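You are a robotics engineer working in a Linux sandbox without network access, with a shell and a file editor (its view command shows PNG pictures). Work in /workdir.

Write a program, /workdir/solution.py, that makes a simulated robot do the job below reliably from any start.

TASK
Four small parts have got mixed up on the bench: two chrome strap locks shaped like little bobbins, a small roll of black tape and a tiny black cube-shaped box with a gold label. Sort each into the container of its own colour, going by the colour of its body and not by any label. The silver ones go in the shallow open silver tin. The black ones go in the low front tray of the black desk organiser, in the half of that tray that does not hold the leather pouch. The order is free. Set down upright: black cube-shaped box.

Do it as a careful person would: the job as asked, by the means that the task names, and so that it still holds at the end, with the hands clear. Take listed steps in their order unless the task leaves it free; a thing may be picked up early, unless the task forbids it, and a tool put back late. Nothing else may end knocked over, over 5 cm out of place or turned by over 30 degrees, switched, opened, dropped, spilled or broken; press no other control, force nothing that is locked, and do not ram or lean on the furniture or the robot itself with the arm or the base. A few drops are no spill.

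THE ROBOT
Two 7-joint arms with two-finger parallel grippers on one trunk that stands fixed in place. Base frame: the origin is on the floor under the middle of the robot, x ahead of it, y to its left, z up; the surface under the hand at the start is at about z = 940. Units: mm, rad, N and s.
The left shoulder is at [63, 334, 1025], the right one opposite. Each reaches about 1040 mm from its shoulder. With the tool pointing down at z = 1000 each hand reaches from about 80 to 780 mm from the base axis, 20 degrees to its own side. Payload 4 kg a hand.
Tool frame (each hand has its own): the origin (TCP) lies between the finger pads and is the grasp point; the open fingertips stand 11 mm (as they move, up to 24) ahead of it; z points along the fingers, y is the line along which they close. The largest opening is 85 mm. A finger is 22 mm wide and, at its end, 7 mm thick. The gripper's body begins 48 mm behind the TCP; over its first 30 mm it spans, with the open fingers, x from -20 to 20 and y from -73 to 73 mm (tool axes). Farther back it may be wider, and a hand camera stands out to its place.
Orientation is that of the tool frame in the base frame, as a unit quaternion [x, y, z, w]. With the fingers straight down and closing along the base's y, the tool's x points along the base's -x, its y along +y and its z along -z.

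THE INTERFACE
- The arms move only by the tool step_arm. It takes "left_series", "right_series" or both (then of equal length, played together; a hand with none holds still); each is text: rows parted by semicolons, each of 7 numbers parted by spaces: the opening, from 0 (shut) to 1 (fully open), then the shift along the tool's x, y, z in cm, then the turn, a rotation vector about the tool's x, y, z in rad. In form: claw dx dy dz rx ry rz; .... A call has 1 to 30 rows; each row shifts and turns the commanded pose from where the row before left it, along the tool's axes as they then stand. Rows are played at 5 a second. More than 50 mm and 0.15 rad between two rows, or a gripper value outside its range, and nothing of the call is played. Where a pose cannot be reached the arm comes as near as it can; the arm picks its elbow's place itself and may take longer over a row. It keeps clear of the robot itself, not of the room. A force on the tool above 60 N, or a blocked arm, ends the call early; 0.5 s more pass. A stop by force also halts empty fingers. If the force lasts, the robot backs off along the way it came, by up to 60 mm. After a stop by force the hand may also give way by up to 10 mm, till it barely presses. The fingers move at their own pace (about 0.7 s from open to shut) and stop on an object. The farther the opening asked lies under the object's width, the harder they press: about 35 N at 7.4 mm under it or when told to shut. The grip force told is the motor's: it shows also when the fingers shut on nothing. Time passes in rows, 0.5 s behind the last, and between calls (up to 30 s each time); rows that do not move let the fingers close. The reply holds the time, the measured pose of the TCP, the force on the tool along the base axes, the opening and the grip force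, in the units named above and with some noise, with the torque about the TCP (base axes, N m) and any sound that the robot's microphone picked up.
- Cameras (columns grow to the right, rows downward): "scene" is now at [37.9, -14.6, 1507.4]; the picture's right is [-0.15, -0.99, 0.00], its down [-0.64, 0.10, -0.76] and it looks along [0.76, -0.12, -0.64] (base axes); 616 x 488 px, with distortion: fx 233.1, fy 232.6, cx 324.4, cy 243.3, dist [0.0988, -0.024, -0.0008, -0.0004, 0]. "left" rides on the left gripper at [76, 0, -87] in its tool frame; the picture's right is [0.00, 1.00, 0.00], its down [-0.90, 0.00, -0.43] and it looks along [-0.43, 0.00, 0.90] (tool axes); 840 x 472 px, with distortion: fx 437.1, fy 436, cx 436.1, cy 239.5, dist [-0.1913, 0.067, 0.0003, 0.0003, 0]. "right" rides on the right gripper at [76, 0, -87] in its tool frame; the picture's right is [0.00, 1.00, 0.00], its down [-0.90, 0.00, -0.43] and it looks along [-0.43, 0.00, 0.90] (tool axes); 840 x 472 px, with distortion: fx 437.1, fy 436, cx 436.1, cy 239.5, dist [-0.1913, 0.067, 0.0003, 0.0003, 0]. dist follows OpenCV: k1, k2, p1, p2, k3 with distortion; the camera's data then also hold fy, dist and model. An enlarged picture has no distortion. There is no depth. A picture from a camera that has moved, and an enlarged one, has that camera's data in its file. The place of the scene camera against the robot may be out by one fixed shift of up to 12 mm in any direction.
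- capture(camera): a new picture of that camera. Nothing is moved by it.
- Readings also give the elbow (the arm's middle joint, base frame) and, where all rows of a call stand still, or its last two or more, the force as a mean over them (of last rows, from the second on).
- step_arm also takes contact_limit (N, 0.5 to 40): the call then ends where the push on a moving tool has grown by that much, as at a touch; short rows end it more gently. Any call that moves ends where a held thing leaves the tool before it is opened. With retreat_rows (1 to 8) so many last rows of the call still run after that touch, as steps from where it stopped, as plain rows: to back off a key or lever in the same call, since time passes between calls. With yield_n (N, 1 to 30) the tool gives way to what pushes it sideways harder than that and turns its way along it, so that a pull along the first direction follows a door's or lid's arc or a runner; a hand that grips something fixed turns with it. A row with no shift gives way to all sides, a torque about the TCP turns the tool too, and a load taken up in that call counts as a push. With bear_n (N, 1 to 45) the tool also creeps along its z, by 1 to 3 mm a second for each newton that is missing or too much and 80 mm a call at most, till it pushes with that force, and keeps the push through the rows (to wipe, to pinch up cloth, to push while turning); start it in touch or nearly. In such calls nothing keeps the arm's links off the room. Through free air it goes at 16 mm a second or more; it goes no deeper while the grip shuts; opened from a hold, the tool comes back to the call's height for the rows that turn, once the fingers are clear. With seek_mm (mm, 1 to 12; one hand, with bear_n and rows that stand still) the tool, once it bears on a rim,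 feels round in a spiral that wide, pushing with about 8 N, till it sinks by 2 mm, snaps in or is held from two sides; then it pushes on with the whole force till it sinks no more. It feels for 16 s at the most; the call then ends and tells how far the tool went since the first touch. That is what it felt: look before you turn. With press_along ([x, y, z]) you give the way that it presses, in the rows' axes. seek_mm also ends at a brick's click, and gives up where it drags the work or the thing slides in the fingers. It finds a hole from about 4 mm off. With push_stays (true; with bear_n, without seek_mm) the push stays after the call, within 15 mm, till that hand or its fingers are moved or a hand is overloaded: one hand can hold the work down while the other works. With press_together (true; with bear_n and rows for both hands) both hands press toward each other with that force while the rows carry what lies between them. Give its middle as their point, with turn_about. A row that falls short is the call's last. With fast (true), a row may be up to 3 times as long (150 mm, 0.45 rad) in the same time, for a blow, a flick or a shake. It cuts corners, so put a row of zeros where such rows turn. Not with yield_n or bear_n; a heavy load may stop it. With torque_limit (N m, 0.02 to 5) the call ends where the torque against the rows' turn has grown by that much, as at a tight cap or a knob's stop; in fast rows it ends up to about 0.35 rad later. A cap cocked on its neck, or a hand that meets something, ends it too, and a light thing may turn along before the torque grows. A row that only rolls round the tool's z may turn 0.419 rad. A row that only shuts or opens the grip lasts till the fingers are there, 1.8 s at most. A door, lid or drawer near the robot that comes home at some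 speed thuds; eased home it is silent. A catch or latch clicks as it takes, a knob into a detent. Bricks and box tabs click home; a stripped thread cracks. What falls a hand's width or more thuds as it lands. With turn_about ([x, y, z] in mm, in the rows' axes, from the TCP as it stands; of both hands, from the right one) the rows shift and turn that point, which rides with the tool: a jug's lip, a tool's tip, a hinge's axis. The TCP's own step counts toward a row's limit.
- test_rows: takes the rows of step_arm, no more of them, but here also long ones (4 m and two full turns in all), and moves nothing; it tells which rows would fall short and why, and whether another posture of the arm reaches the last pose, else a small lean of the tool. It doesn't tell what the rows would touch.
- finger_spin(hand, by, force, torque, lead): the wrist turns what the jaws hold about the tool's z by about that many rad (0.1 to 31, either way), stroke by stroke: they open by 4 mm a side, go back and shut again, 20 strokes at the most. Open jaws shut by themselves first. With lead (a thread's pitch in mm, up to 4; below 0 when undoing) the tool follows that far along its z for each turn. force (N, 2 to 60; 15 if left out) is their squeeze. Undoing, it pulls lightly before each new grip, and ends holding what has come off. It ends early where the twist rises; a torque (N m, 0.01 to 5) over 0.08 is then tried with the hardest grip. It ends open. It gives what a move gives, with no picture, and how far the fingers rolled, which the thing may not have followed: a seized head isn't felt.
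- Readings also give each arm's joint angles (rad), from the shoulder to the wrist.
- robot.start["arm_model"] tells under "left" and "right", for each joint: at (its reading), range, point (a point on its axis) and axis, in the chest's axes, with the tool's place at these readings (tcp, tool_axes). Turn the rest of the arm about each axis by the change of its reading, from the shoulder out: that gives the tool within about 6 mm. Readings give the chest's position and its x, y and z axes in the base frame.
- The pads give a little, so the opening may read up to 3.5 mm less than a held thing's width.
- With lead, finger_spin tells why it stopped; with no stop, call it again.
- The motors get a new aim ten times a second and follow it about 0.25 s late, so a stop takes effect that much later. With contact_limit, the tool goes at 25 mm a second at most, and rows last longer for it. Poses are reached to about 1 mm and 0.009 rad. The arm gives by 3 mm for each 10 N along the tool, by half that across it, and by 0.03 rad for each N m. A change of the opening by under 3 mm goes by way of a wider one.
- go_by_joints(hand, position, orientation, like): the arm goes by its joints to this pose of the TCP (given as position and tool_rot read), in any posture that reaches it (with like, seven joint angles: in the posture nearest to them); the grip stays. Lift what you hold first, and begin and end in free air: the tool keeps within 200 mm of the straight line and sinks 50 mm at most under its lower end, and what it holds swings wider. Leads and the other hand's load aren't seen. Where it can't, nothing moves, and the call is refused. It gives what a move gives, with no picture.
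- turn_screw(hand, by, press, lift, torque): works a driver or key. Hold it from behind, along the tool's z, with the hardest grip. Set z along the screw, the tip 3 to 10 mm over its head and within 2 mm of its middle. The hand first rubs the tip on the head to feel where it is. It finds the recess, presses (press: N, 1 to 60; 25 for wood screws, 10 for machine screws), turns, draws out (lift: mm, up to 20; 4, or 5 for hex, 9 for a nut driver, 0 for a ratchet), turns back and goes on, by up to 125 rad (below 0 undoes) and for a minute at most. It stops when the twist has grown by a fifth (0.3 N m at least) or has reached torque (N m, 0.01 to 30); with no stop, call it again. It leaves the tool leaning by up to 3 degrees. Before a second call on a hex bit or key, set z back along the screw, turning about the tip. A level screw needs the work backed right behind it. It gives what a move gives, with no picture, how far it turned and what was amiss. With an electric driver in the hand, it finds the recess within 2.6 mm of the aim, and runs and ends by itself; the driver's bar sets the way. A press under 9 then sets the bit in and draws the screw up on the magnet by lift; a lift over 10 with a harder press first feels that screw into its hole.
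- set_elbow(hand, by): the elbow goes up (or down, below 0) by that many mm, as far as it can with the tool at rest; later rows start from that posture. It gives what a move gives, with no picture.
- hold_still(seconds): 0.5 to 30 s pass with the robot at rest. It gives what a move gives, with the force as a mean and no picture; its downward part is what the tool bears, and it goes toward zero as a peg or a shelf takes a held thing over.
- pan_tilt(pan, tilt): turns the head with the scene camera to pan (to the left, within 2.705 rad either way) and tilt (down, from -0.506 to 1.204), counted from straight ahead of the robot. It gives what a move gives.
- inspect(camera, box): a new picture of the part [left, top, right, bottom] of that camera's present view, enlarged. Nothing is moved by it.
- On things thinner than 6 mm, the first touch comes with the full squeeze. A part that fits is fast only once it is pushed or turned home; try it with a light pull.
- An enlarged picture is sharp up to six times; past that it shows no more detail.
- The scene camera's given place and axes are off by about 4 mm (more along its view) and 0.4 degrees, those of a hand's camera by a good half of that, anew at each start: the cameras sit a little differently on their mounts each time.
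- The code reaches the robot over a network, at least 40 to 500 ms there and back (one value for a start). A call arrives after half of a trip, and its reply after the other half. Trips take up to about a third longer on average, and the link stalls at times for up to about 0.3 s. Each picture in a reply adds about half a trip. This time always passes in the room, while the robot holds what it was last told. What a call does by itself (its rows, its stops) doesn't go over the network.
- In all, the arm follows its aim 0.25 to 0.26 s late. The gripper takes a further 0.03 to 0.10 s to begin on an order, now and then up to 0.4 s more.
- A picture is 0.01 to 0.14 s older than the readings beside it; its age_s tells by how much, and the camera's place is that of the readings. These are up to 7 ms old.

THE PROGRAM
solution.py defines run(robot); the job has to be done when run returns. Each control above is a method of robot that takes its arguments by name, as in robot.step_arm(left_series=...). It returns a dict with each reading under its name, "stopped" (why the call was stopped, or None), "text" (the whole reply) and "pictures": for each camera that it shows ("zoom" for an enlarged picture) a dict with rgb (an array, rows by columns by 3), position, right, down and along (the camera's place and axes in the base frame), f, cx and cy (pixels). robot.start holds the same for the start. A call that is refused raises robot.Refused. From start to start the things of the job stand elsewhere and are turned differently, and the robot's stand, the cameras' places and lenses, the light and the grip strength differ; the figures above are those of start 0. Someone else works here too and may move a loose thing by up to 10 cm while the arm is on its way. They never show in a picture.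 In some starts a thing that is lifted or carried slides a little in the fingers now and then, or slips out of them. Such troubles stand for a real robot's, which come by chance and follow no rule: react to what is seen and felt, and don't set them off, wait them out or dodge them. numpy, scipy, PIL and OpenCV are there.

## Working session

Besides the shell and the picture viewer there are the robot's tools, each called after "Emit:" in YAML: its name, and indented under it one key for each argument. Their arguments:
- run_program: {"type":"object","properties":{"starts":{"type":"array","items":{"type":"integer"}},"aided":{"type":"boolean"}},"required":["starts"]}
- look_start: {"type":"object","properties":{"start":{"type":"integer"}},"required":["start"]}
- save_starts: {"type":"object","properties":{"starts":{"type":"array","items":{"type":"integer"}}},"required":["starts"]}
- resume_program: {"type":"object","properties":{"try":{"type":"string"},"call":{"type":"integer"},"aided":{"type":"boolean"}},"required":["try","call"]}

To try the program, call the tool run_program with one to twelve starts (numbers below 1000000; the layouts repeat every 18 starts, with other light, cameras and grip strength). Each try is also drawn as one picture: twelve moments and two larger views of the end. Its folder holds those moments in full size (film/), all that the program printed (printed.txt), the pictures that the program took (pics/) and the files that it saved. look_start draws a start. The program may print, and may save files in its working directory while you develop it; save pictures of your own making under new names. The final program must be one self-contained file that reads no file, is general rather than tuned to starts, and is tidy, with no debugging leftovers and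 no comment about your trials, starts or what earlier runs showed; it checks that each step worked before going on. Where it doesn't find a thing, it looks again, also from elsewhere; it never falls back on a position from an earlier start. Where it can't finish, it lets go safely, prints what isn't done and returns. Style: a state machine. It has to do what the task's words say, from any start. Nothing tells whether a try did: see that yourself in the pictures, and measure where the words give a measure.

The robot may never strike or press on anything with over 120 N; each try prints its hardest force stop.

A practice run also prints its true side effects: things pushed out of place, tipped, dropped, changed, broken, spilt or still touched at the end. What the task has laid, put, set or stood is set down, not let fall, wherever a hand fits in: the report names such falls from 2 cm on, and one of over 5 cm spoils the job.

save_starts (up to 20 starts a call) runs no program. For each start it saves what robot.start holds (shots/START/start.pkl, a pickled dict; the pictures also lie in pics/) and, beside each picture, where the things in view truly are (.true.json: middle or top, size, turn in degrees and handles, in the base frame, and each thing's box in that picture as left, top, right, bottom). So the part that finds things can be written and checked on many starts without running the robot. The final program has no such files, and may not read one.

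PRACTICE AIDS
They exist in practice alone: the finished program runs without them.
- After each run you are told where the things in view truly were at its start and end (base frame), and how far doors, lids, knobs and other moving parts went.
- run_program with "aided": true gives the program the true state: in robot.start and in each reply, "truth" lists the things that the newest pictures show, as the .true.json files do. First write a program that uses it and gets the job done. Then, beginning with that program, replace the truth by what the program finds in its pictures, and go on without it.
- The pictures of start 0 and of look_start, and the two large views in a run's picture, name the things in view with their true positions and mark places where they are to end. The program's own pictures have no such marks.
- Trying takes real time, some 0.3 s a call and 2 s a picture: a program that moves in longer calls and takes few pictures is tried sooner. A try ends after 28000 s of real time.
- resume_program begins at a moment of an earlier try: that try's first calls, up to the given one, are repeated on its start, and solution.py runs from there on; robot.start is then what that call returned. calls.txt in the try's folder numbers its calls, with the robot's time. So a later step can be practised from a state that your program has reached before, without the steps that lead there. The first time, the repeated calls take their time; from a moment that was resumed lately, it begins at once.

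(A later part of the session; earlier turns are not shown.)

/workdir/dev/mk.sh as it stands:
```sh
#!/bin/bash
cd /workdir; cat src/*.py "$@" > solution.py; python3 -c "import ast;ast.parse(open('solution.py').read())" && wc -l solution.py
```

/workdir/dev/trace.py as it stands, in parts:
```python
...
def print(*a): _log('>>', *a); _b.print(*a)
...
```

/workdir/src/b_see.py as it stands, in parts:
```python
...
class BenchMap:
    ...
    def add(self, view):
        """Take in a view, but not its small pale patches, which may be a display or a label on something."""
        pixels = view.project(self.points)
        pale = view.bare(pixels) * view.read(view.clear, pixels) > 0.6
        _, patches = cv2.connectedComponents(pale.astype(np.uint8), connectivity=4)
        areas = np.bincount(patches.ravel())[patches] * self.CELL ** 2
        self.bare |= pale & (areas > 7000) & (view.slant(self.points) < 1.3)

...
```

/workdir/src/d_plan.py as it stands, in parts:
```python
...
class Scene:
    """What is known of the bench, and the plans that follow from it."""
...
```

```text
truly, at the start (base frame, mm): chrome strap lock middle [344.0, -217.0, 952.0], turned 41.0 degrees; pick tin middle [711.0, -129.0, 950.0], turned -175.0 degrees; chrome strap lock middle [336.0, -294.0, 952.0], turned -134.0 degrees; roll of black tape middle [274.0, -268.0, 949.0], turned 111.0 degrees; organiser front tray top [766.0, 210.0, 944.0], turned 0.0 degrees; black shim box middle [470.0, -270.0, 959.0], turned 0.0 degrees; seventh string fine tuner middle [368.0, 88.0, 1011.0], turned to -0.0 degrees (shut -900.0, open 900.0); sixth string fine tuner middle [378.0, 87.0, 1010.0], turned to -0.0 degrees (shut -900.0, open 900.0); fifth string fine tuner middle [389.0, 86.0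, 1010.0], turned to -0.0 degrees (shut -900.0, open 900.0); fourth string fine tuner middle [399.0, 85.0, 1010.0], turned to -0.0 degrees (shut -900.0, open 900.0); third string fine tuner middle [410.0, 84.0, 1010.0], turned to -0.0 degrees (shut -900.0, open 900.0); second string fine tuner middle [420.0, 82.0, 1010.0], turned to -0.0 degrees (shut -900.0, open 900.0); first string fine tuner middle [431.0, 81.0, 1011.0], turned to -0.0 degrees (shut -900.0, open 900.0); floating bridge middle [401.0, 107.0, 1002.0], turned to 0.0 degrees (shut 0.0, open 11.0); tremolo arm middle [506.0, 122.0, 1040.0], turned to 0.1 degrees (shut 0.0, open -100.0); guitar volume knob middle [485.0, 114.0, 1009.0], turned to 0.0 degrees (shut 0.0, open 300.0)
truly, at the end (base frame, mm): chrome strap lock middle [693.0, -129.0, 956.0], turned 42.0 degrees; pick tin middle [711.0, -129.0, 950.0], turned -175.0 degrees; chrome strap lock middle [728.0, -128.0, 956.0], turned -74.0 degrees; roll of black tape middle [766.0, 250.0, 957.0], turned 111.0 degrees; organiser front tray top [766.0, 210.0, 944.0], turned 0.0 degrees; black shim box middle [766.0, 193.0, 967.0], turned 0.0 degrees; high e string middle [453.0, 441.0, 1055.0], slid to -0.0 (shut 0.0, open 3.0); high b string middle [444.0, 442.0, 1055.0], slid to -0.0 (shut 0.0, open 3.0); third string middle [436.0, 443.0, 1055.0], slid to -0.0 (shut 0.0, open 3.0); fourth string middle [427.0, 443.0, 1055.0], slid to -0.0 (shut 0.0, open 3.0); fifth string middle [418.0, 444.0, 1055.0], slid to -0.0 (shut 0.0, open 3.0); low e string middle [410.0, 444.0, 1055.0], slid to -0.0 (shut 0.0, open 3.0); low b string middle [401.0, 445.0, 1055.0], slid to -0.0 (shut 0.0, open 3.0); electric guitar middle [427.0, 496.0, 1024.0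], turned -4.0 degrees; tremolo arm middle [506.0, 122.0, 1040.0], turned to 0.1 degrees (shut 0.0, open -100.0); rubber work mat middle [444.0, 341.0, 941.0], turned 0.0 degrees
truly, parts that move: seventh string fine tuner turns from -900 (shut) to 900 (open) degrees: -0 at the start, -0 to -0 on the way, -0 at the end; sixth string fine tuner turns from -900 (shut) to 900 (open) degrees: -0 at the start, -0 to -0 on the way, -0 at the end; fifth string fine tuner turns from -900 (shut) to 900 (open) degrees: -0 at the start, -0 to -0 on the way, -0 at the end; fourth string fine tuner turns from -900 (shut) to 900 (open) degrees: -0 at the start, -0 to -0 on the way, -0 at the end; third string fine tuner turns from -900 (shut) to 900 (open) degrees: -0 at the start, -0 to -0 on the way, -0 at the end; second string fine tuner turns from -900 (shut) to 900 (open) degrees: -0 at the start, -0 to -0 on the way, -0 at the end; first string fine tuner turns from -900 (shut) to 900 (open) degrees: -0 at the start, -0 to -0 on the way, -0 at the end; floating bridge turns from 0 (shut) to 11 (open) degrees: 0 at the start, 0 to 0 on the way, 0 at the end
All four parts are in their containers.

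start 219: the program ran to its end; ended at 147 s after 80 calls; force stops 0; side effects: none; picture: runs/043_start219/film.png
truly, at the start (base frame, mm): chrome strap lock middle [540.0, -88.0, 952.0], turned 22.0 degrees; pick tin middle [643.0, -93.0, 950.0], turned -10.0 degrees; chrome strap lock middle [299.0, -390.0, 952.0], turned 159.0 degrees; roll of black tape middle [377.0, -339.0, 949.0], turned -17.0 degrees; organiser front tray top [766.0, 210.0, 944.0], turned 0.0 degrees; black shim box middle [470.0, -270.0, 959.0], turned 0.0 degrees; tremolo arm middle [506.0, 122.0, 1040.0], turned to 0.1 degrees (shut 0.0, open -100.0); first string fine tuner middle [431.0, 81.0, 1011.0], turned to -0.0 degrees (shut -900.0, open 900.0); second string fine tuner middle [420.0, 82.0, 1010.0], turned to -0.0 degrees (shut -900.0, open 900.0); third string fine tuner middle [410.0, 84.0, 1010.0], turned to -0.0 degrees (shut -900.0, open 900.0); fourth string fine tuner middle [399.0, 85.0, 1010.0], turned to -0.0 degrees (shut -900.0, open 900.0); guitar volume knob middle [485.0, 114.0, 1009.0], turned to 0.0 degrees (shut 0.0, open 300.0); fifth string fine tuner middle [389.0, 86.0, 1010.0], turned to -0.0 degrees (shut -900.0, open 900.0); guitar tone knob middle [519.0, 68.0, 1004.0], turned to 300.0 degrees (shut 0.0, open 300.0); sixth string fine tuner middle [378.0, 87.0, 1010.0], turned to -0.0 degrees (shut -900.0, open 900.0); floating bridge middle [401.0, 107.0, 1002.0], turned to 0.0 degrees (shut 0.0, open 11.0)
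truly, at the end (base frame, mm): chrome strap lock middle [659.0, -93.0, 956.0], turned 61.0 degrees; pick tin middle [643.0, -93.0, 950.0], turned -10.0 degrees; chrome strap lock middle [626.0, -89.0, 956.0], turned 178.0 degrees; roll of black tape middle [767.0, 249.0, 957.0], turned 26.0 degrees; organiser front tray top [766.0, 210.0, 944.0], turned 0.0 degrees; black shim box middle [764.0, 188.0, 967.0], turned 0.0 degrees; high e string middle [453.0, 441.0, 1055.0], slid to -0.0 (shut 0.0, open 3.0); high b string middle [444.0, 442.0, 1055.0], slid to -0.0 (shut 0.0, open 3.0); third string middle [436.0, 443.0, 1055.0], slid to -0.0 (shut 0.0, open 3.0); fourth string middle [427.0, 443.0, 1055.0], slid to -0.0 (shut 0.0, open 3.0); fifth string middle [418.0, 444.0, 1055.0], slid to -0.0 (shut 0.0, open 3.0); low e string middle [410.0, 444.0, 1055.0], slid to -0.0 (shut 0.0, open 3.0); low b string middle [401.0, 445.0, 1055.0], slid to -0.0 (shut 0.0, open 3.0); electric guitar middle [427.0, 496.0, 1024.0], turned -4.0 degrees; tremolo arm middle [506.0, 122.0, 1040.0], turned to 0.1 degrees (shut 0.0, open -100.0); rubber work mat middle [444.0, 341.0, 941.0], turned 0.0 degrees
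truly, parts that move: tremolo arm turns from 0 (shut) to -100 (open) degrees: 0.1 at the start, 0.1 to 0.1 on the way, 0.1 at the end; first string fine tuner turns from -900 (shut) to 900 (open) degrees: -0 at the start, -0 to -0 on the way, -0 at the end; second string fine tuner turns from -900 (shut) to 900 (open) degrees: -0 at the start, -0 to -0 on the way, -0 at the end; third string fine tuner turns from -900 (shut) to 900 (open) degrees: -0 at the start, -0 to -0 on the way, -0 at the end; fourth string fine tuner turns from -900 (shut) to 900 (open) degrees: -0 at the start, -0 to -0 on the way, -0 at the end; guitar volume knob turns from 0 (shut) to 300 (open) degrees: 0 at the start, 0 to 0 on the way, 0 at the end; fifth string fine tuner turns from -900 (shut) to 900 (open) degrees: -0 at the start, -0 to -0 on the way, -0 at the end; guitar tone knob turns from 0 (shut) to 300 (open) degrees: 300 at the start, 300 to 300 on the way, 300 at the end
All four parts are in their containers.

start 220: the program ran to its end; ended at 148 s after 81 calls; force stops 0; side effects: none; picture: runs/043_start220/film.png
truly, at the start (base frame, mm): chrome strap lock middle [327.0, -174.0, 952.0], turned -146.0 degrees; pick tin middle [644.0, -96.0, 950.0], turned -28.0 degrees; chrome strap lock middle [353.0, -263.0, 952.0], turned -78.0 degrees; roll of black tape middle [255.0, -118.0, 949.0], turned 37.0 degrees; organiser front tray top [716.0, 210.0, 944.0], turned 0.0 degrees; black shim box middle [420.0, -270.0, 959.0], turned 0.0 degrees; tremolo arm middle [456.0, 122.0, 1040.0], turned to 0.1 degrees (shut 0.0, open -100.0); guitar tone knob middle [469.0, 68.0, 1004.0], turned to 300.0 degrees (shut 0.0, open 300.0); guitar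 volume knob middle [435.0, 114.0, 1009.0], turned to 0.0 degrees (shut 0.0, open 300.0); first string fine tuner middle [381.0, 81.0, 1011.0], turned to -0.0 degrees (shut -900.0, open 900.0); second string fine tuner middle [370.0, 82.0, 1010.0], turned to -0.0 degrees (shut -900.0, open 900.0); pickup switch middle [463.0, 142.0, 1014.0], turned to 30.0 degrees (shut -30.0, open 30.0); third string fine tuner middle [360.0, 84.0, 1010.0], turned to -0.0 degrees (shut -900.0, open 900.0); fourth string fine tuner middle [349.0, 85.0, 1010.0], turned to -0.0 degrees (shut -900.0, open 900.0); fifth string fine tuner middle [339.0, 86.0, 1010.0], turned to -0.0 degrees (shut -900.0, open 900.0); floating bridge middle [351.0, 107.0, 1002.0], turned to 0.0 degrees (shut 0.0, open 11.0)
truly, at the end (base frame, mm): chrome strap lock middle [661.0, -102.0, 956.0], turned -146.0 degrees; pick tin middle [644.0, -96.0, 950.0], turned -28.0 degrees; chrome strap lock middle [630.0, -87.0, 956.0], turned -77.0 degrees; roll of black tape middle [715.0, 247.0, 957.0], turned 8.0 degrees; organiser front tray top [716.0, 210.0, 944.0], turned 0.0 degrees; black shim box middle [714.0, 188.0, 967.0], turned 1.0 degrees; high e string middle [403.0, 441.0, 1055.0], slid to -0.0 (shut 0.0, open 3.0); high b string middle [394.0, 442.0, 1055.0], slid to -0.0 (shut 0.0, open 3.0); third string middle [386.0, 443.0, 1055.0], slid to -0.0 (shut 0.0, open 3.0); fourth string middle [377.0, 443.0, 1055.0], slid to -0.0 (shut 0.0, open 3.0); fifth string middle [368.0, 444.0, 1055.0], slid to -0.0 (shut 0.0, open 3.0); low e string middle [360.0, 444.0, 1055.0], slid to -0.0 (shut 0.0, open 3.0); low b string middle [351.0, 445.0, 1055.0], slid to -0.0 (shut 0.0, open 3.0); electric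 guitar middle [377.0, 496.0, 1024.0], turned -4.0 degrees; tremolo arm middle [456.0, 122.0, 1040.0], turned to 0.1 degrees (shut 0.0, open -100.0); pickup switch middle [463.0, 142.0, 1014.0], turned to 30.0 degrees (shut -30.0, open 30.0)
truly, parts that move: tremolo arm turns from 0 (shut) to -100 (open) degrees: 0.1 at the start, 0.1 to 0.1 on the way, 0.1 at the end; guitar tone knob turns from 0 (shut) to 300 (open) degrees: 300 at the start, 300 to 300 on the way, 300 at the end; guitar volume knob turns from 0 (shut) to 300 (open) degrees: 0 at the start, 0 to 0 on the way, 0 at the end; first string fine tuner turns from -900 (shut) to 900 (open) degrees: -0 at the start, -0 to -0 on the way, -0 at the end; second string fine tuner turns from -900 (shut) to 900 (open) degrees: -0 at the start, -0 to -0 on the way, -0 at the end; pickup switch turns from -30 (shut) to 30 (open) degrees: 30 at the start, 30 to 30 on the way, 30 at the end; third string fine tuner turns from -900 (shut) to 900 (open) degrees: -0 at the start, -0 to -0 on the way, -0 at the end; fourth string fine tuner turns from -900 (shut) to 900 (open) degrees: -0 at the start, -0 to -0 on the way, -0 at the end
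All four parts are in their containers.

start 221: the program ran to its end; ended at 160 s after 91 calls; force stops 0; side effects: none; picture: runs/043_start221/film.png
truly, at the start (base frame, mm): chrome strap lock middle [495.0, -188.0, 952.0], turned -95.0 degrees; pick tin middle [655.0, -64.0, 950.0], turned -1.0 degrees; chrome strap lock middle [337.0, -290.0, 952.0], turned 140.0 degrees; roll of black tape middle [232.0, -307.0, 949.0], turned 30.0 degrees; organiser front tray top [716.0, 260.0, 944.0], turned 0.0 degrees; black shim box middle [420.0, -220.0, 959.0], turned 0.0 degrees; guitar tone knob middle [469.0, 118.0, 1004.0], turned to 300.0 degrees (shut 0.0, open 300.0); tremolo arm middle [456.0, 172.0, 1040.0], turned to 0.1 degrees (shut 0.0, open -100.0); first string fine tuner middle [381.0, 131.0, 1011.0], turned to -0.0 degrees (shut -900.0, open 900.0); second string fine tuner middle [370.0, 132.0, 1010.0], turned to -0.0 degrees (shut -900.0, open 900.0); guitar volume knob middle [435.0, 164.0, 1009.0], turned to 0.0 degrees (shut 0.0, open 300.0); third string fine tuner middle [360.0, 134.0, 1010.0], turned to -0.0 degrees (shut -900.0, open 900.0); fourth string fine tuner middle [349.0, 135.0, 1010.0], turned to -0.0 degrees (shut -900.0, open 900.0); fifth string fine tuner middle [339.0, 136.0, 1010.0], turned to -0.0 degrees (shut -900.0, open 900.0); pickup switch middle [463.0, 192.0, 1014.0], turned to 30.0 degrees (shut -30.0, open 30.0); black shim box lid middle [420.0, -220.0, 981.0], turned 0.0 degrees
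truly, at the end (base frame, mm): chrome strap lock middle [636.0, -65.0, 956.0], turned -95.0 degrees; pick tin middle [655.0, -64.0, 950.0], turned -1.0 degrees; chrome strap lock middle [671.0, -65.0, 956.0], turned 155.0 degrees; roll of black tape middle [715.0, 297.0, 957.0], turned 61.0 degrees; organiser front tray top [716.0, 260.0, 944.0], turned 0.0 degrees; black shim box middle [715.0, 239.0, 967.0], turned 0.0 degrees; tremolo arm middle [456.0, 172.0, 1040.0], turned to 0.1 degrees (shut 0.0, open -100.0); high e string middle [403.0, 491.0, 1055.0], slid to -0.0 (shut 0.0, open 3.0); high b string middle [394.0, 492.0, 1055.0], slid to -0.0 (shut 0.0, open 3.0); pickup switch middle [463.0, 192.0, 1014.0], turned to 30.0 degrees (shut -30.0, open 30.0); third string middle [386.0, 493.0, 1055.0], slid to -0.0 (shut 0.0, open 3.0); electric guitar middle [377.0, 546.0, 1024.0], turned -4.0 degrees; fifth string middle [368.0, 494.0, 1055.0], slid to -0.0 (shut 0.0, open 3.0); low e string middle [360.0, 494.0, 1055.0], slid to -0.0 (shut 0.0, open 3.0); low b string middle [351.0, 495.0, 1055.0], slid to -0.0 (shut 0.0, open 3.0); guitar volume knob middle [435.0, 164.0, 1009.0], turned to 0.0 degrees (shut 0.0, open 300.0)
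truly, parts that move: guitar tone knob turns from 0 (shut) to 300 (open) degrees: 300 at the start, 300 to 300 on the way, 300 at the end; tremolo arm turns from 0 (shut) to -100 (open) degrees: 0.1 at the start, 0.1 to 0.1 on the way, 0.1 at the end; first string fine tuner turns from -900 (shut) to 900 (open) degrees: -0 at the start, -0 to -0 on the way, -0 at the end; second string fine tuner turns from -900 (shut) to 900 (open) degrees: -0 at the start, -0 to -0 on the way, -0 at the end; guitar volume knob turns from 0 (shut) to 300 (open) degrees: 0 at the start, 0 to 0 on the way, 0 at the end; third string fine tuner turns from -900 (shut) to 900 (open) degrees: -0 at the start, -0 to -0 on the way, -0 at the end; fourth string fine tuner turns from -900 (shut) to 900 (open) degrees: -0 at the start, -0 to -0 on the way, -0 at the end; fifth string fine tuner turns from -900 (shut) to 900 (open) degrees: -0 at the start, -0 to -0 on the way, -0 at the end
Setback in APPROACH: the left arm fell short
All four parts are in their containers.

start 222: the program ran to its end; ended at 159 s after 81 calls; force stops 0; side effects: none; picture: runs/043_start222/film.png
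truly, at the start (base frame, mm): chrome strap lock middle [381.0, -58.0, 952.0], turned 82.0 degrees; pick tin middle [723.0, -59.0, 950.0], turned 34.0 degrees; chrome strap lock middle [463.0, -182.0, 952.0], turned 125.0 degrees; roll of black tape middle [338.0, -144.0, 949.0], turned 162.0 degrees; black shim box middle [520.0, -220.0, 959.0], turned 0.0 degrees; seventh string fine tuner middle [418.0, 138.0, 1011.0], turned to -0.0 degrees (shut -900.0, open 900.0); sixth string fine tuner middle [428.0, 137.0, 1010.0], turned to -0.0 degrees (shut -900.0, open 900.0); fifth string fine tuner middle [439.0, 136.0, 1010.0], turned to -0.0 degrees (shut -900.0, open 900.0); fourth string fine tuner middle [449.0, 135.0, 1010.0], turned to -0.0 degrees (shut -900.0, open 900.0); third string fine tuner middle [460.0, 134.0, 1010.0], turned to -0.0 degrees (shut -900.0, open 900.0); floating bridge middle [451.0, 157.0, 1002.0], turned to 0.0 degrees (shut 0.0, open 11.0); second string fine tuner middle [470.0, 132.0, 1010.0], turned to -0.0 degrees (shut -900.0, open 900.0); first string fine tuner middle [481.0, 131.0, 1011.0], turned to -0.0 degrees (shut -900.0, open 900.0); strap button middle [443.0, 58.0, 966.0], turned to -0.0 degrees (shut 0.0, open 360.0); pale green cloth middle [342.0, 41.0, 949.0], its own corners [[354.0, 79.0, 945.0], [390.0, 48.0, 965.0], [334.0, -10.0, 943.0], [290.0, 36.0, 946.0]], 98% lying open; guitar volume knob middle [535.0, 164.0, 1009.0], turned to 0.0 degrees (shut 0.0, open 300.0)
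truly, at the end (base frame, mm): chrome strap lock middle [708.0, -70.0, 956.0], turned 82.0 degrees; pick tin middle [722.0, -60.0, 950.0], turned 34.0 degrees; chrome strap lock middle [737.0, -51.0, 956.0], turned 125.0 degrees; roll of black tape middle [814.0, 300.0, 957.0], turned 168.0 degrees; organiser front tray top [816.0, 260.0, 944.0], turned 0.0 degrees; black shim box middle [813.0, 242.0, 967.0], turned 0.0 degrees; electric guitar middle [477.0, 546.0, 1024.0], turned -4.0 degrees; high b string middle [494.0, 492.0, 1055.0], slid to -0.0 (shut 0.0, open 3.0); high e string middle [503.0, 491.0, 1055.0], slid to -0.0 (shut 0.0, open 3.0); third string middle [486.0, 493.0, 1055.0], slid to -0.0 (shut 0.0, open 3.0); fourth string middle [477.0, 493.0, 1055.0], slid to -0.0 (shut 0.0, open 3.0); fifth string middle [468.0, 494.0, 1055.0], slid to -0.0 (shut 0.0, open 3.0); low e string middle [460.0, 494.0, 1055.0], slid to -0.0 (shut 0.0, open 3.0); low b string middle [451.0, 495.0, 1055.0], slid to -0.0 (shut 0.0, open 3.0); tremolo arm middle [556.0, 172.0, 1040.0], turned to 0.1 degrees (shut 0.0, open -100.0); pickup switch middle [563.0, 192.0, 1014.0], turned to 30.0 degrees (shut -30.0, open 30.0)
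truly, parts that move: seventh string fine tuner turns from -900 (shut) to 900 (open) degrees: -0 at the start, -0 to -0 on the way, -0 at the end; sixth string fine tuner turns from -900 (shut) to 900 (open) degrees: -0 at the start, -0 to -0 on the way, -0 at the end; fifth string fine tuner turns from -900 (shut) to 900 (open) degrees: -0 at the start, -0 to -0 on the way, -0 at the end; fourth string fine tuner turns from -900 (shut) to 900 (open) degrees: -0 at the start, -0 to -0 on the way, -0 at the end; third string fine tuner turns from -900 (shut) to 900 (open) degrees: -0 at the start, -0 to -0 on the way, -0 at the end; floating bridge turns from 0 (shut) to 11 (open) degrees: 0 at the start, 0 to 0 on the way, 0 at the end; second string fine tuner turns from -900 (shut) to 900 (open) degrees: -0 at the start, -0 to -0 on the way, -0 at the end; first string fine tuner turns from -900 (shut) to 900 (open) degrees: -0 at the start, -0 to -0 on the way, -0 at the end
All four parts are in their containers.

start 223: the program ran to its end; ended at 161 s after 79 calls; force stops 0; side effects: none; picture: runs/043_start223/film.png
truly, at the start (base frame, mm): chrome strap lock middle [413.0, -178.0, 952.0], turned 159.0 degrees; pick tin middle [590.0, -85.0, 950.0], turned 104.0 degrees; chrome strap lock middle [314.0, -318.0, 952.0], turned -79.0 degrees; roll of black tape middle [229.0, -239.0, 949.0], turned 58.0 degrees; organiser front tray top [766.0, 210.0, 944.0], turned 0.0 degrees; black shim box middle [470.0, -270.0, 959.0], turned 0.0 degrees; seventh string fine tuner middle [368.0, 88.0, 1011.0], turned to -0.0 degrees (shut -900.0, open 900.0); sixth string fine tuner middle [378.0, 87.0, 1010.0], turned to -0.0 degrees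 (shut -900.0, open 900.0); fifth string fine tuner middle [389.0, 86.0, 1010.0], turned to -0.0 degrees (shut -900.0, open 900.0); fourth string fine tuner middle [399.0, 85.0, 1010.0], turned to -0.0 degrees (shut -900.0, open 900.0); third string fine tuner middle [410.0, 84.0, 1010.0], turned to -0.0 degrees (shut -900.0, open 900.0); second string fine tuner middle [420.0, 82.0, 1010.0], turned to -0.0 degrees (shut -900.0, open 900.0); first string fine tuner middle [431.0, 81.0, 1011.0], turned to -0.0 degrees (shut -900.0, open 900.0); floating bridge middle [401.0, 107.0, 1002.0], turned to 0.0 degrees (shut 0.0, open 11.0); tremolo arm middle [506.0, 122.0, 1040.0], turned to 0.1 degrees (shut 0.0, open -100.0); guitar volume knob middle [485.0, 114.0, 1009.0], turned to 0.0 degrees (shut 0.0, open 300.0)
truly, at the end (base frame, mm): chrome strap lock middle [593.0, -103.0, 956.0], turned 159.0 degrees; pick tin middle [590.0, -85.0, 950.0], turned 104.0 degrees; chrome strap lock middle [587.0, -70.0, 956.0], turned -79.0 degrees; roll of black tape middle [764.0, 242.0, 957.0], turned 59.0 degrees; organiser front tray top [766.0, 210.0, 944.0], turned 0.0 degrees; black shim box middle [765.0, 184.0, 967.0], turned 0.0 degrees; high e string middle [453.0, 441.0, 1055.0], slid to -0.0 (shut 0.0, open 3.0); high b string middle [444.0, 442.0, 1055.0], slid to -0.0 (shut 0.0, open 3.0); third string middle [436.0, 443.0, 1055.0], slid to -0.0 (shut 0.0, open 3.0); fourth string middle [427.0, 443.0, 1055.0], slid to -0.0 (shut 0.0, open 3.0); fifth string middle [418.0, 444.0, 1055.0], slid to -0.0 (shut 0.0, open 3.0); low e string middle [410.0, 444.0, 1055.0], slid to -0.0 (shut 0.0, open 3.0); low b string middle [401.0, 445.0, 1055.0], slid to -0.0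 (shut 0.0, open 3.0); electric guitar middle [427.0, 496.0, 1024.0], turned -4.0 degrees; tremolo arm middle [506.0, 122.0, 1040.0], turned to 0.1 degrees (shut 0.0, open -100.0); pickup switch middle [513.0, 142.0, 1014.0], turned to 30.0 degrees (shut -30.0, open 30.0)
truly, parts that move: seventh string fine tuner turns from -900 (shut) to 900 (open) degrees: -0 at the start, -0 to -0 on the way, -0 at the end; sixth string fine tuner turns from -900 (shut) to 900 (open) degrees: -0 at the start, -0 to -0 on the way, -0 at the end; fifth string fine tuner turns from -900 (shut) to 900 (open) degrees: -0 at the start, -0 to -0 on the way, -0 at the end; fourth string fine tuner turns from -900 (shut) to 900 (open) degrees: -0 at the start, -0 to -0 on the way, -0 at the end; third string fine tuner turns from -900 (shut) to 900 (open) degrees: -0 at the start, -0 to -0 on the way, -0 at the end; second string fine tuner turns from -900 (shut) to 900 (open) degrees: -0 at the start, -0 to -0 on the way, -0 at the end; first string fine tuner turns from -900 (shut) to 900 (open) degrees: -0 at the start, -0 to -0 on the way, -0 at the end; floating bridge turns from 0 (shut) to 11 (open) degrees: 0 at the start, 0 to 0 on the way, 0 at the end
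All four parts are in their containers.

start 224: the program ran to its end; ended at 220 s after 104 calls; force stops 0; side effects: none; picture: runs/043_start224/film.png
truly, at the start (base frame, mm): chrome strap lock middle [388.0, -70.0, 952.0], turned -158.0 degrees; pick tin middle [570.0, -40.0, 950.0], turned 90.0 degrees; chrome strap lock middle [383.0, -267.0, 952.0], turned -19.0 degrees; roll of black tape middle [186.0, -184.0, 949.0], turned -85.0 degrees; organiser front tray top [716.0, 260.0, 944.0], turned 0.0 degrees; black shim box middle [420.0, -220.0, 959.0], turned 0.0 degrees; second string fine tuner middle [370.0, 132.0, 1010.0], turned to -0.0 degrees (shut -900.0, open 900.0); first string fine tuner middle [381.0, 131.0, 1011.0], turned to -0.0 degrees (shut -900.0, open 900.0); third string fine tuner middle [360.0, 134.0, 1010.0], turned to -0.0 degrees (shut -900.0, open 900.0); fourth string fine tuner middle [349.0, 135.0, 1010.0], turned to -0.0 degrees (shut -900.0, open 900.0); fifth string fine tuner middle [339.0, 136.0, 1010.0], turned to -0.0 degrees (shut -900.0, open 900.0); sixth string fine tuner middle [328.0, 137.0, 1010.0], turned to -0.0 degrees (shut -900.0, open 900.0); seventh string fine tuner middle [318.0, 138.0, 1011.0], turned to -0.0 degrees (shut -900.0, open 900.0); floating bridge middle [351.0, 157.0, 1002.0], turned to 0.0 degrees (shut 0.0, open 11.0); tremolo arm middle [456.0, 172.0, 1040.0], turned to 0.1 degrees (shut 0.0, open -100.0); guitar volume knob middle [435.0, 164.0, 1009.0], turned to 0.0 degrees (shut 0.0, open 300.0)
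truly, at the end (base frame, mm): chrome strap lock middle [571.0, -57.0, 956.0], turned -159.0 degrees; pick tin middle [570.0, -40.0, 950.0], turned 90.0 degrees; chrome strap lock middle [570.0, -22.0, 956.0], turned -106.0 degrees; roll of black tape middle [715.0, 295.0, 957.0], turned -82.0 degrees; organiser front tray top [716.0, 260.0, 944.0], turned 0.0 degrees; black shim box middle [718.0, 237.0, 967.0], turned 0.0 degrees; tremolo arm middle [456.0, 172.0, 1040.0], turned to 0.1 degrees (shut 0.0, open -100.0); high e string middle [403.0, 491.0, 1055.0], slid to -0.0 (shut 0.0, open 3.0); high b string middle [394.0, 492.0, 1055.0], slid to -0.0 (shut 0.0, open 3.0); pickup switch middle [463.0, 192.0, 1014.0], turned to 30.0 degrees (shut -30.0, open 30.0); third string middle [386.0, 493.0, 1055.0], slid to -0.0 (shut 0.0, open 3.0); electric guitar middle [377.0, 546.0, 1024.0], turned -4.0 degrees; fourth string middle [377.0, 493.0, 1055.0], slid to -0.0 (shut 0.0, open 3.0); fifth string middle [368.0, 494.0, 1055.0], slid to -0.0 (shut 0.0, open 3.0); low e string middle [360.0, 494.0, 1055.0], slid to -0.0 (shut 0.0, open 3.0); low b string middle [351.0, 495.0, 1055.0], slid to -0.0 (shut 0.0, open 3.0)
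truly, parts that move: second string fine tuner turns from -900 (shut) to 900 (open) degrees: -0 at the start, -0 to -0 on the way, -0 at the end; first string fine tuner turns from -900 (shut) to 900 (open) degrees: -0 at the start, -0 to -0 on the way, -0 at the end; third string fine tuner turns from -900 (shut) to 900 (open) degrees: -0 at the start, -0 to -0 on the way, -0 at the end; fourth string fine tuner turns from -900 (shut) to 900 (open) degrees: -0 at the start, -0 to -0 on the way, -0 at the end; fifth string fine tuner turns from -900 (shut) to 900 (open) degrees: -0 at the start, -0 to -0 on the way, -0 at the end; sixth string fine tuner turns from -900 (shut) to 900 (open) degrees: -0 at the start, -0 to -0 on the way, -0 at the end; seventh string fine tuner turns from -900 (shut) to 900 (open) degrees: -0 at the start, -0 to -0 on the way, -0 at the end; floating bridge turns from 0 (shut) to 11 (open) degrees: 0 at the start, 0 to 0 on the way, 0 at the end
Setback in CARRY: stopped in row 14 (right hand): the held thing left the tool; the commanded pose is now the measured one
All four parts are in their containers.

start 225: the program ran to its end; ended at 166 s after 79 calls; force stops 0; side effects: none; picture: runs/043_start225/film.png
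truly, at the start (base frame, mm): chrome strap lock middle [287.0, -179.0, 952.0], turned 143.0 degrees; pick tin middle [355.0, -91.0, 950.0], turned 28.0 degrees; chrome strap lock middle [301.0, -363.0, 952.0], turned -50.0 degrees; roll of black tape middle [215.0, -171.0, 949.0], turned 2.0 degrees; organiser front tray top [716.0, 260.0, 944.0], turned 0.0 degrees; black shim box middle [420.0, -220.0, 959.0], turned 0.0 degrees; first string fine tuner middle [381.0, 131.0, 1011.0], turned to -0.0 degrees (shut -900.0, open 900.0); second string fine tuner middle [370.0, 132.0, 1010.0], turned to -0.0 degrees (shut -900.0, open 900.0); third string fine tuner middle [360.0, 134.0, 1010.0], turned to -0.0 degrees (shut -900.0, open 900.0); fourth string fine tuner middle [349.0, 135.0, 1010.0], turned to -0.0 degrees (shut -900.0, open 900.0); fifth string fine tuner middle [339.0, 136.0, 1010.0], turned to -0.0 degrees (shut -900.0, open 900.0); black shim box lid middle [420.0, -220.0, 981.0], turned 0.0 degrees; sixth string fine tuner middle [328.0, 137.0, 1010.0], turned to -0.0 degrees (shut -900.0, open 900.0); tremolo arm middle [456.0, 172.0, 1040.0], turned to 0.1 degrees (shut 0.0, open -100.0); seventh string fine tuner middle [318.0, 138.0, 1011.0], turned to -0.0 degrees (shut -900.0, open 900.0); floating bridge middle [351.0, 157.0, 1002.0], turned to 0.0 degrees (shut 0.0, open 11.0)
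truly, at the end (base frame, mm): chrome strap lock middle [368.0, -83.0, 956.0], turned 158.0 degrees; pick tin middle [355.0, -91.0, 950.0], turned 28.0 degrees; chrome strap lock middle [337.0, -97.0, 956.0], turned 14.0 degrees; roll of black tape middle [714.0, 296.0, 957.0], turned 3.0 degrees; organiser front tray top [716.0, 260.0, 944.0], turned 0.0 degrees; black shim box middle [714.0, 237.0, 967.0], turned 0.0 degrees; tremolo arm middle [456.0, 172.0, 1040.0], turned to 0.1 degrees (shut 0.0, open -100.0); high e string middle [403.0, 491.0, 1055.0], slid to -0.0 (shut 0.0, open 3.0); high b string middle [394.0, 492.0, 1055.0], slid to -0.0 (shut 0.0, open 3.0); third string middle [386.0, 493.0, 1055.0], slid to -0.0 (shut 0.0, open 3.0); pickup switch middle [463.0, 192.0, 1014.0], turned to 30.0 degrees (shut -30.0, open 30.0); fourth string middle [377.0, 493.0, 1055.0], slid to -0.0 (shut 0.0, open 3.0); electric guitar middle [377.0, 546.0, 1024.0], turned -4.0 degrees; fifth string middle [368.0, 494.0, 1055.0], slid to -0.0 (shut 0.0, open 3.0); low e string middle [360.0, 494.0, 1055.0], slid to -0.0 (shut 0.0, open 3.0); low b string middle [351.0, 495.0, 1055.0], slid to -0.0 (shut 0.0, open 3.0)
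truly, parts that move: first string fine tuner turns from -900 (shut) to 900 (open) degrees: -0 at the start, -0 to -0 on the way, -0 at the end; second string fine tuner turns from -900 (shut) to 900 (open) degrees: -0 at the start, -0 to -0 on the way, -0 at the end; third string fine tuner turns from -900 (shut) to 900 (open) degrees: -0 at the start, -0 to -0 on the way, -0 at the end; fourth string fine tuner turns from -900 (shut) to 900 (open) degrees: -0 at the start, -0 to -0 on the way, -0 at the end; fifth string fine tuner turns from -900 (shut) to 900 (open) degrees: -0 at the start, -0 to -0 on the way, -0 at the end; sixth string fine tuner turns from -900 (shut) to 900 (open) degrees: -0 at the start, -0 to -0 on the way, -0 at the end; tremolo arm turns from 0 (shut) to -100 (open) degrees: 0.1 at the start, 0.1 to 0.1 on the way, 0.1 at the end; seventh string fine tuner turns from -900 (shut) to 900 (open) degrees: -0 at the start, -0 to -0 on the way, -0 at the end
All four parts are in their containers.

start 226: the program ran to its end; ended at 167 s after 79 calls; force stops 0; side effects: none; picture: runs/043_start226/film.png
truly, at the start (base frame, mm): chrome strap lock middle [556.0, -17.0, 952.0], turned -10.0 degrees; pick tin middle [706.0, 11.0, 950.0], turned 54.0 degrees; chrome strap lock middle [234.0, -140.0, 952.0], turned 171.0 degrees; roll of black tape middle [316.0, -222.0, 949.0], turned 147.0 degrees; organiser front tray top [766.0, 310.0, 944.0], turned 0.0 degrees; black shim box middle [470.0, -170.0, 959.0], turned 0.0 degrees; seventh string fine tuner middle [368.0, 188.0, 1011.0], turned to -0.0 degrees (shut -900.0, open 900.0); sixth string fine tuner middle [378.0, 187.0, 1010.0], turned to -0.0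 degrees (shut -900.0, open 900.0); fifth string fine tuner middle [389.0, 186.0, 1010.0], turned to -0.0 degrees (shut -900.0, open 900.0); fourth string fine tuner middle [399.0, 185.0, 1010.0], turned to -0.0 degrees (shut -900.0, open 900.0); third string fine tuner middle [410.0, 184.0, 1010.0], turned to -0.0 degrees (shut -900.0, open 900.0); second string fine tuner middle [420.0, 182.0, 1010.0], turned to -0.0 degrees (shut -900.0, open 900.0); first string fine tuner middle [431.0, 181.0, 1011.0], turned to -0.0 degrees (shut -900.0, open 900.0); floating bridge middle [401.0, 207.0, 1002.0], turned to 0.0 degrees (shut 0.0, open 11.0); strap button middle [393.0, 108.0, 966.0], turned to -0.0 degrees (shut 0.0, open 360.0); tremolo arm middle [506.0, 222.0, 1040.0], turned to 0.1 degrees (shut 0.0, open -100.0)
truly, at the end (base frame, mm): chrome strap lock middle [696.0, -4.0, 956.0], turned 80.0 degrees; pick tin middle [706.0, 11.0, 950.0], turned 54.0 degrees; chrome strap lock middle [716.0, 24.0, 956.0], turned 172.0 degrees; roll of black tape middle [767.0, 346.0, 957.0], turned 147.0 degrees; organiser front tray top [766.0, 310.0, 944.0], turned 0.0 degrees; black shim box middle [768.0, 288.0, 967.0], turned 0.0 degrees; tremolo arm middle [506.0, 222.0, 1040.0], turned to 0.1 degrees (shut 0.0, open -100.0); electric guitar middle [427.0, 596.0, 1024.0], turned -4.0 degrees; guitar volume knob middle [485.0, 214.0, 1009.0], turned to 0.0 degrees (shut 0.0, open 300.0); floating bridge middle [401.0, 207.0, 1002.0], turned to 0.0 degrees (shut 0.0, open 11.0); high e string middle [453.0, 541.0, 1055.0], slid to -0.0 (shut 0.0, open 3.0); high b string middle [444.0, 542.0, 1055.0], slid to -0.0 (shut 0.0, open 3.0); third string middle [436.0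, 543.0, 1055.0], slid to -0.0 (shut 0.0, open 3.0); guitar tone knob middle [519.0, 168.0, 1004.0], turned to 300.0 degrees (shut 0.0, open 300.0); fourth string middle [427.0, 543.0, 1055.0], slid to -0.0 (shut 0.0, open 3.0); fifth string middle [418.0, 544.0, 1055.0], slid to -0.0 (shut 0.0, open 3.0)
truly, parts that move: seventh string fine tuner turns from -900 (shut) to 900 (open) degrees: -0 at the start, -0 to -0 on the way, -0 at the end; sixth string fine tuner turns from -900 (shut) to 900 (open) degrees: -0 at the start, -0 to -0 on the way, -0 at the end; fifth string fine tuner turns from -900 (shut) to 900 (open) degrees: -0 at the start, -0 to -0 on the way, -0 at the end; fourth string fine tuner turns from -900 (shut) to 900 (open) degrees: -0 at the start, -0 to -0 on the way, -0 at the end; third string fine tuner turns from -900 (shut) to 900 (open) degrees: -0 at the start, -0 to -0 on the way, -0 at the end; second string fine tuner turns from -900 (shut) to 900 (open) degrees: -0 at the start, -0 to -0 on the way, -0 at the end; first string fine tuner turns from -900 (shut) to 900 (open) degrees: -0 at the start, -0 to -0 on the way, -0 at the end; floating bridge turns from 0 (shut) to 11 (open) degrees: 0 at the start, 0 to 0 on the way, 0 at the end
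All four parts are in their containers.
```

View /workdir/runs/043_start213/film.png

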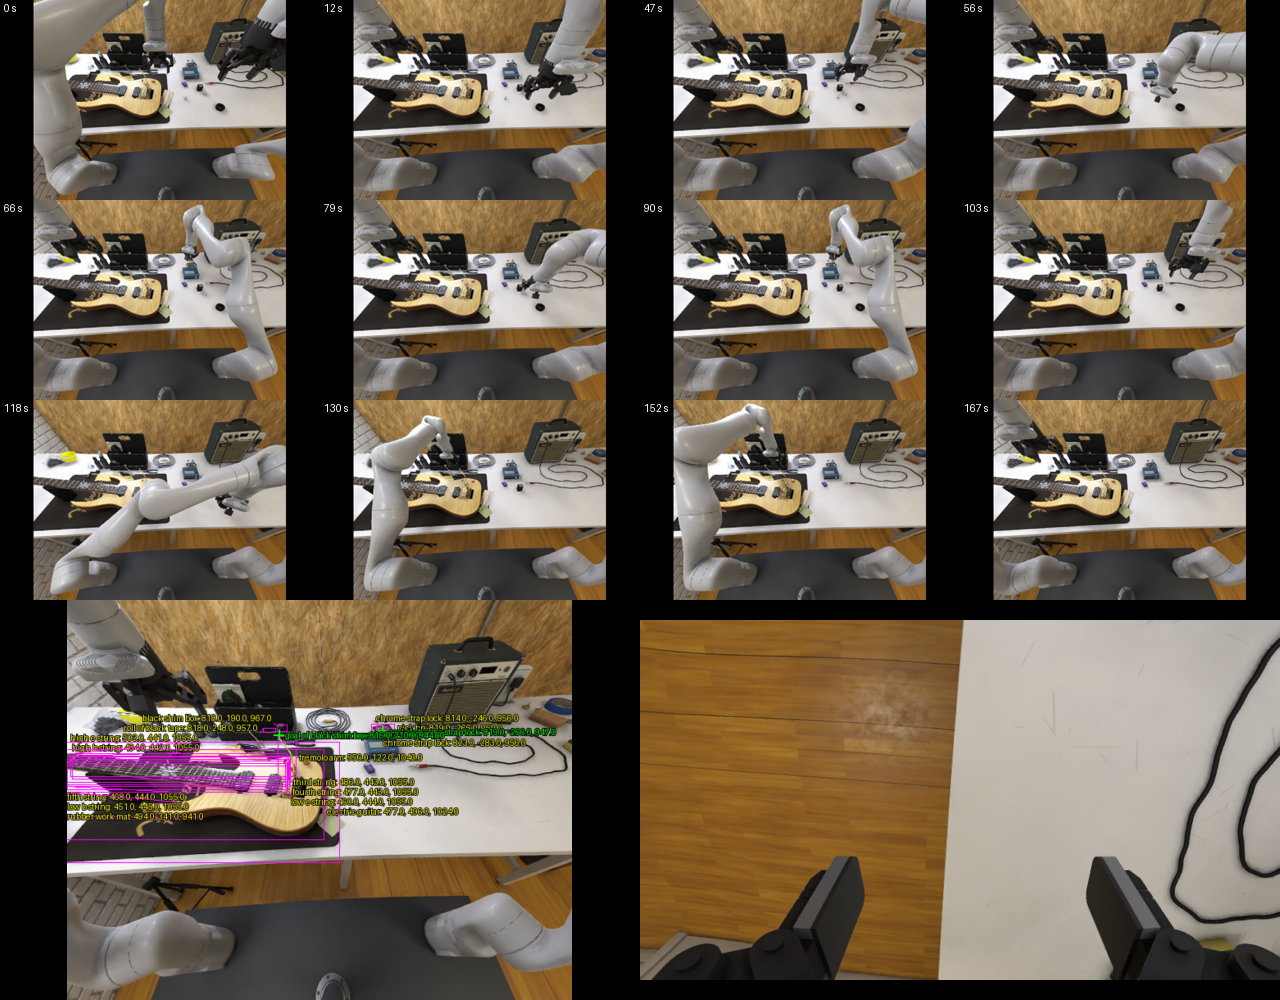

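View /workdir/runs/043_start224/film.png

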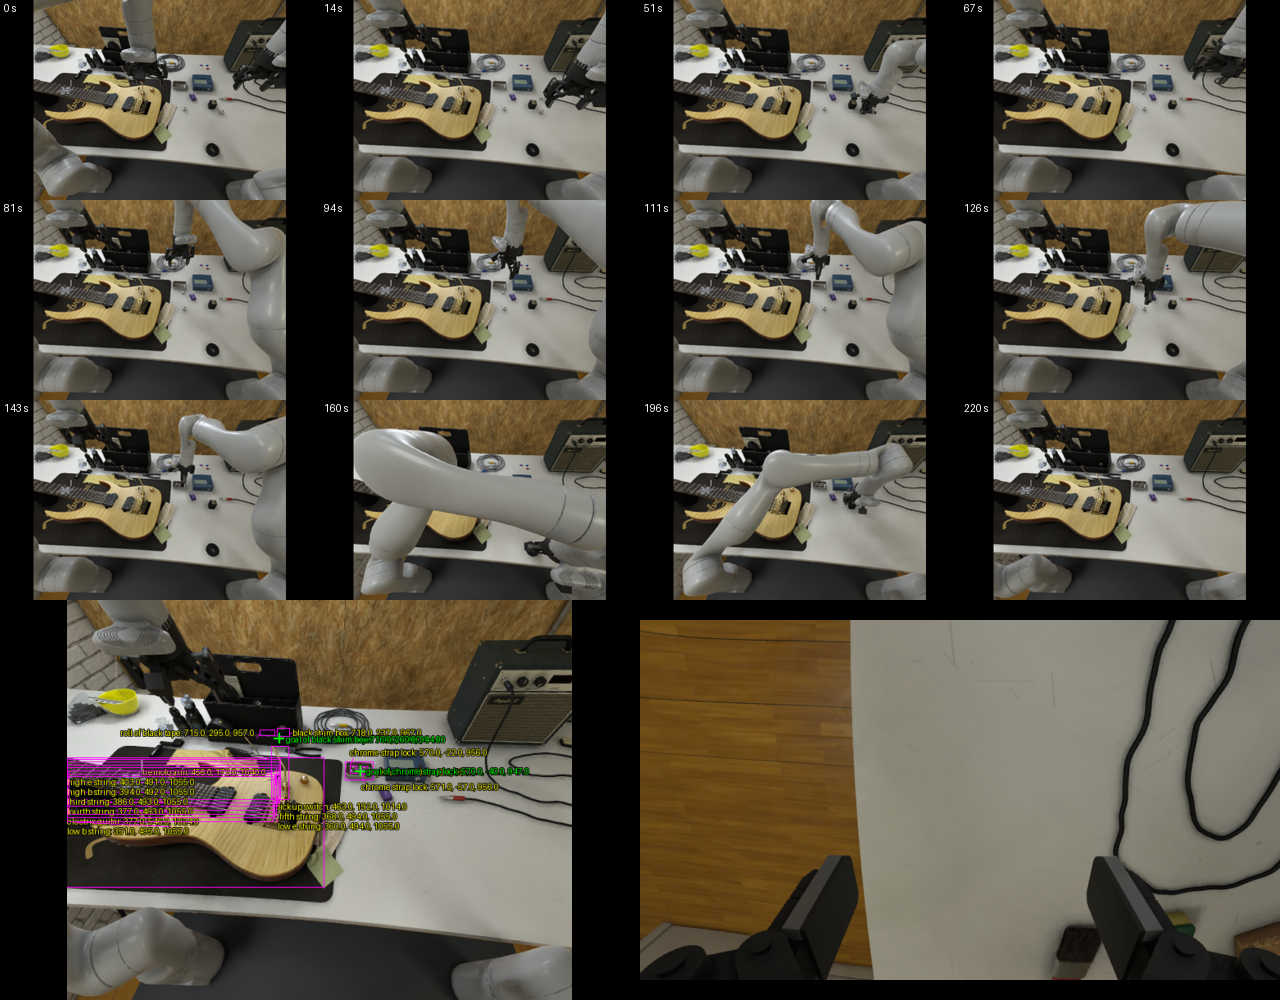

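```bash
cd /workdir; cp solution.py dev/final_043.py; cat dev/trace.py; echo ------; cat dev/stress.py; echo -----; ls dev; grep -n "" runs/043_start221/calls.txt | cut -c1-170 | sed -n 40,70p
```

```text
# ======== development trace (not part of the final program)
import builtins as _b, time as _t
_LOG = open('log.txt', 'w')
def _log(*a): _b.print(*a, file=_LOG, flush=True)
def print(*a): _log('>>', *a); _b.print(*a)
def _p(p): return f'{np.round(p.at).astype(int)} y{np.degrees(p.yaw):.0f} l{np.degrees(p.lean):.0f}'
def _f(f): return f and f'{f.shape.kind}{"(lying)" * f.shape.lying} {f.score:.2f} {np.round(f.at, 1)} {np.degrees(f.yaw):.0f}'
_n = [0]
_read0 = Arm._read
def _read(s, reply, y):
    _read0(s, reply, y); s.reply = reply
Arm._read = _read
def _wrap_arm(name):
    f = getattr(Arm, name)
    def g(s, *a, **k):
        try:
            r = f(s, *a, **k); return r
        finally:
            R = s.reply
            goal = _p(a[-1]) if a and isinstance(a[-1], Pose) else a
            _log(f"    {name} {s.side} t={R['time']} goal {goal} at {_p(s.pose)} w {s.width} g {R[s.side + '_gripper_force']} F {R[s.side + '_contact_force']} q {np.round(R[s.side + '_joint angles'], 2)} {(R.get('stopped') or '')[:90]}")
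    setattr(Arm, name, g)
for _name in ('move', 'swing', 'grip'): _wrap_arm(_name)
_look0 = Arm.look
_POSES = []
def _look(s):
    import json
    _n[0] += 1; _POSES.append([list(s.pose.at), s.pose.yaw, s.pose.lean, s.width, bool(s.holds)]); json.dump(_POSES, open('poses.json', 'w'))
    _log(f'    look #{_n[0]}'); return _look0(s)
Arm.look = _look
def _wrap_state(name):
    f = getattr(Job, name)
    def g(s):
        _log(name.upper()); t0 = _t.process_time()
        r = f(s)
        sc = s.scene
        if name == 'verify' or name == 'search' and r is State.CHOOSE: _log('  ->', _f(s.part.find), s.part.done, 'tin', _f(sc.tin))
        if name == 'survey': _log('  tin', _f(sc.tin), '|', ' | '.join(f'{_f(p.find)} {p.done}' for p in sc.parts), f'cpu {_t.process_time() - t0:.0f}')
        if name == 'find_tray': _log('  tray', _f(sc.tray), sc.free_side)
        if name in ('choose', 'approach', 'check_tin') and s.transfer: T = s.transfer; _log('  ', T.arm.side, T.goal, _f(T.source), 'grasp', _p(T.grasp), 'release', _p(T.release))
        return r
    setattr(Job, name, g)
for _s in State: _wrap_state(_s.name.lower())
------


# ======== development stress harness (not part of the final program)
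DROP = {0: .2, 1: .2, 2: 1., 3: .6}
FAKE_TIN = .3
_carry0, _survey0, _run0 = Job.carry, Job.survey, run
_S = {}
def _carry(s):
    k = s.scene.parts.index(s.part)
    if k in _S['drops'] and s.transfer.goal:
        _S['drops'].remove(k)
        arm = s.arm
        route = s.scene.route(s.transfer, arm.pose, s.scene.room(s.part))
        path = through([arm.pose, *route], 30)
        i = int(_S['rng'].integers(0, max(1, len(path) - 1)))
        part = path[:i + 5][:30]
        key = f'{arm.side}_series'
        rows = [r.split() for r in arm._series(part)[key].split(';')]
        for r in rows[i:i + 2]: r[0] = f'{(arm.width + 7) / 85:.4f}'
        rows += [[rows[-1][0]] + ['0'] * 6] * (len(rows) < 29) * 2
        reply = s.robot.step_arm(**{key: '; '.join(' '.join(r) for r in rows)})
        arm._read(reply, part[-1].yaw); arm._aim_here(); arm.trail += part
        _log('FORCED DROP', s.part.kind, 'at', _p(path[i]))
        raise Setback('forced drop')
    if k < 2 and _S['tin']:
        _S['tin'] = False
        a, d = _S['rng'].uniform(0, 6.28), _S['rng'].uniform(30, 100)
        shift = np.array([np.cos(a), np.sin(a), 0]) * d
        _log('FAKE TIN SHIFT', shift.round())
        s.scene.move_tin(s.scene.tin._replace(at=s.scene.tin.at + shift, yaw=s.scene.tin.yaw + _S['rng'].uniform(-.4, .4)))
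        s.transfer = s.scene.replan(s.part, s.transfer)
    return _carry0(s)
Job.carry = _carry
def run(robot):
    rng = _S['rng'] = np.random.default_rng(int(abs(robot.start['right_position'][0]) * 10))
    _S['drops'] = [k for k, p in DROP.items() if rng.random() < p]
    _S['tin'] = rng.random() < FAKE_TIN
    _run0(robot)
-----
arm0.py
brief.sh
cal.py
cal2.py
cam.py
chk.py
chk2.py
comp.py
cr.py
crop.py
crops.py
data.py
drop.py
ds.py
ev.py
ev2.py
ev3.py
evall.sh
evn.py
evs.py
evt.py
exp1.py
exp2.py
exp3.py
exp4.py
final_036.py
final_042.py
final_043.py
hold.py
lab.py
lib0.py
ly.py
ly2.py
ly3.py
ly4.py
ly5.py
m1.py
mc.py
mk.sh
pl.py
pl2.py
pl3.py
plan_all.py
proto.py
rc.py
rc2.py
rc3.py
see.py
sheet.py
slid.py
stress.py
sub.py
t178.py
t213.py
tb.py
tc.py
tinev.py
tp.py
tr.py
trace.py
40:40 70.6 s step_arm
41:41 70.7 s capture
42:42 72.2 s step_arm
43:43 75.0 s step_arm
44:44 76.0 s step_arm
45:45 77.0 s step_arm
46:46 78.1 s step_arm
47:47 78.2 s capture
48:48 81.9 s step_arm
49:49 85.6 s go_by_joints
50:50 89.8 s step_arm
51:51 89.9 s capture
52:52 91.2 s step_arm
53:53 92.0 s step_arm
54:54 92.9 s step_arm
55:55 94.0 s step_arm
56:56 98.1 s go_by_joints
57:57 102.1 s step_arm
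58:58 102.2 s capture
59:59 103.7 s step_arm
60:60 103.7 s capture
61:61 106.2 s step_arm
62:62 106.3 s capture
63:63 108.3 s step_arm
64:64 108.4 s capture
65:65 109.7 s step_arm
66:66 109.8 s capture
67:67 112.0 s step_arm
68:68 113.1 s step_arm
69:69 114.5 s step_arm
70:70 120.5 s step_arm
```

```bash
cd /workdir; cat > dev/relay.py <<'E'


# ======== development: force a relay for every part (not part of the final program)
_plan0, _onward0 = Scene.plan, Scene._onward
_R = {'seen': set(), 'force': None}
def _onward(s, part, find, room):
    t = _onward0(s, part, find, room)
    return t._replace(risk=3) if t and find is _R['force'] else t
def _plan(s, part):
    _R['force'] = None if id(part) in _R['seen'] else part.find
    _R['seen'].add(id(part))
    t = _plan0(s, part)
    print('plan', part.kind, t and (t.arm.side, t.goal, np.round(t.target.at)))
    return t
Scene.plan, Scene._onward = _plan, _onward
E
dev/mk.sh dev/trace.py dev/relay.py
```

```text
1404 solution.py
```

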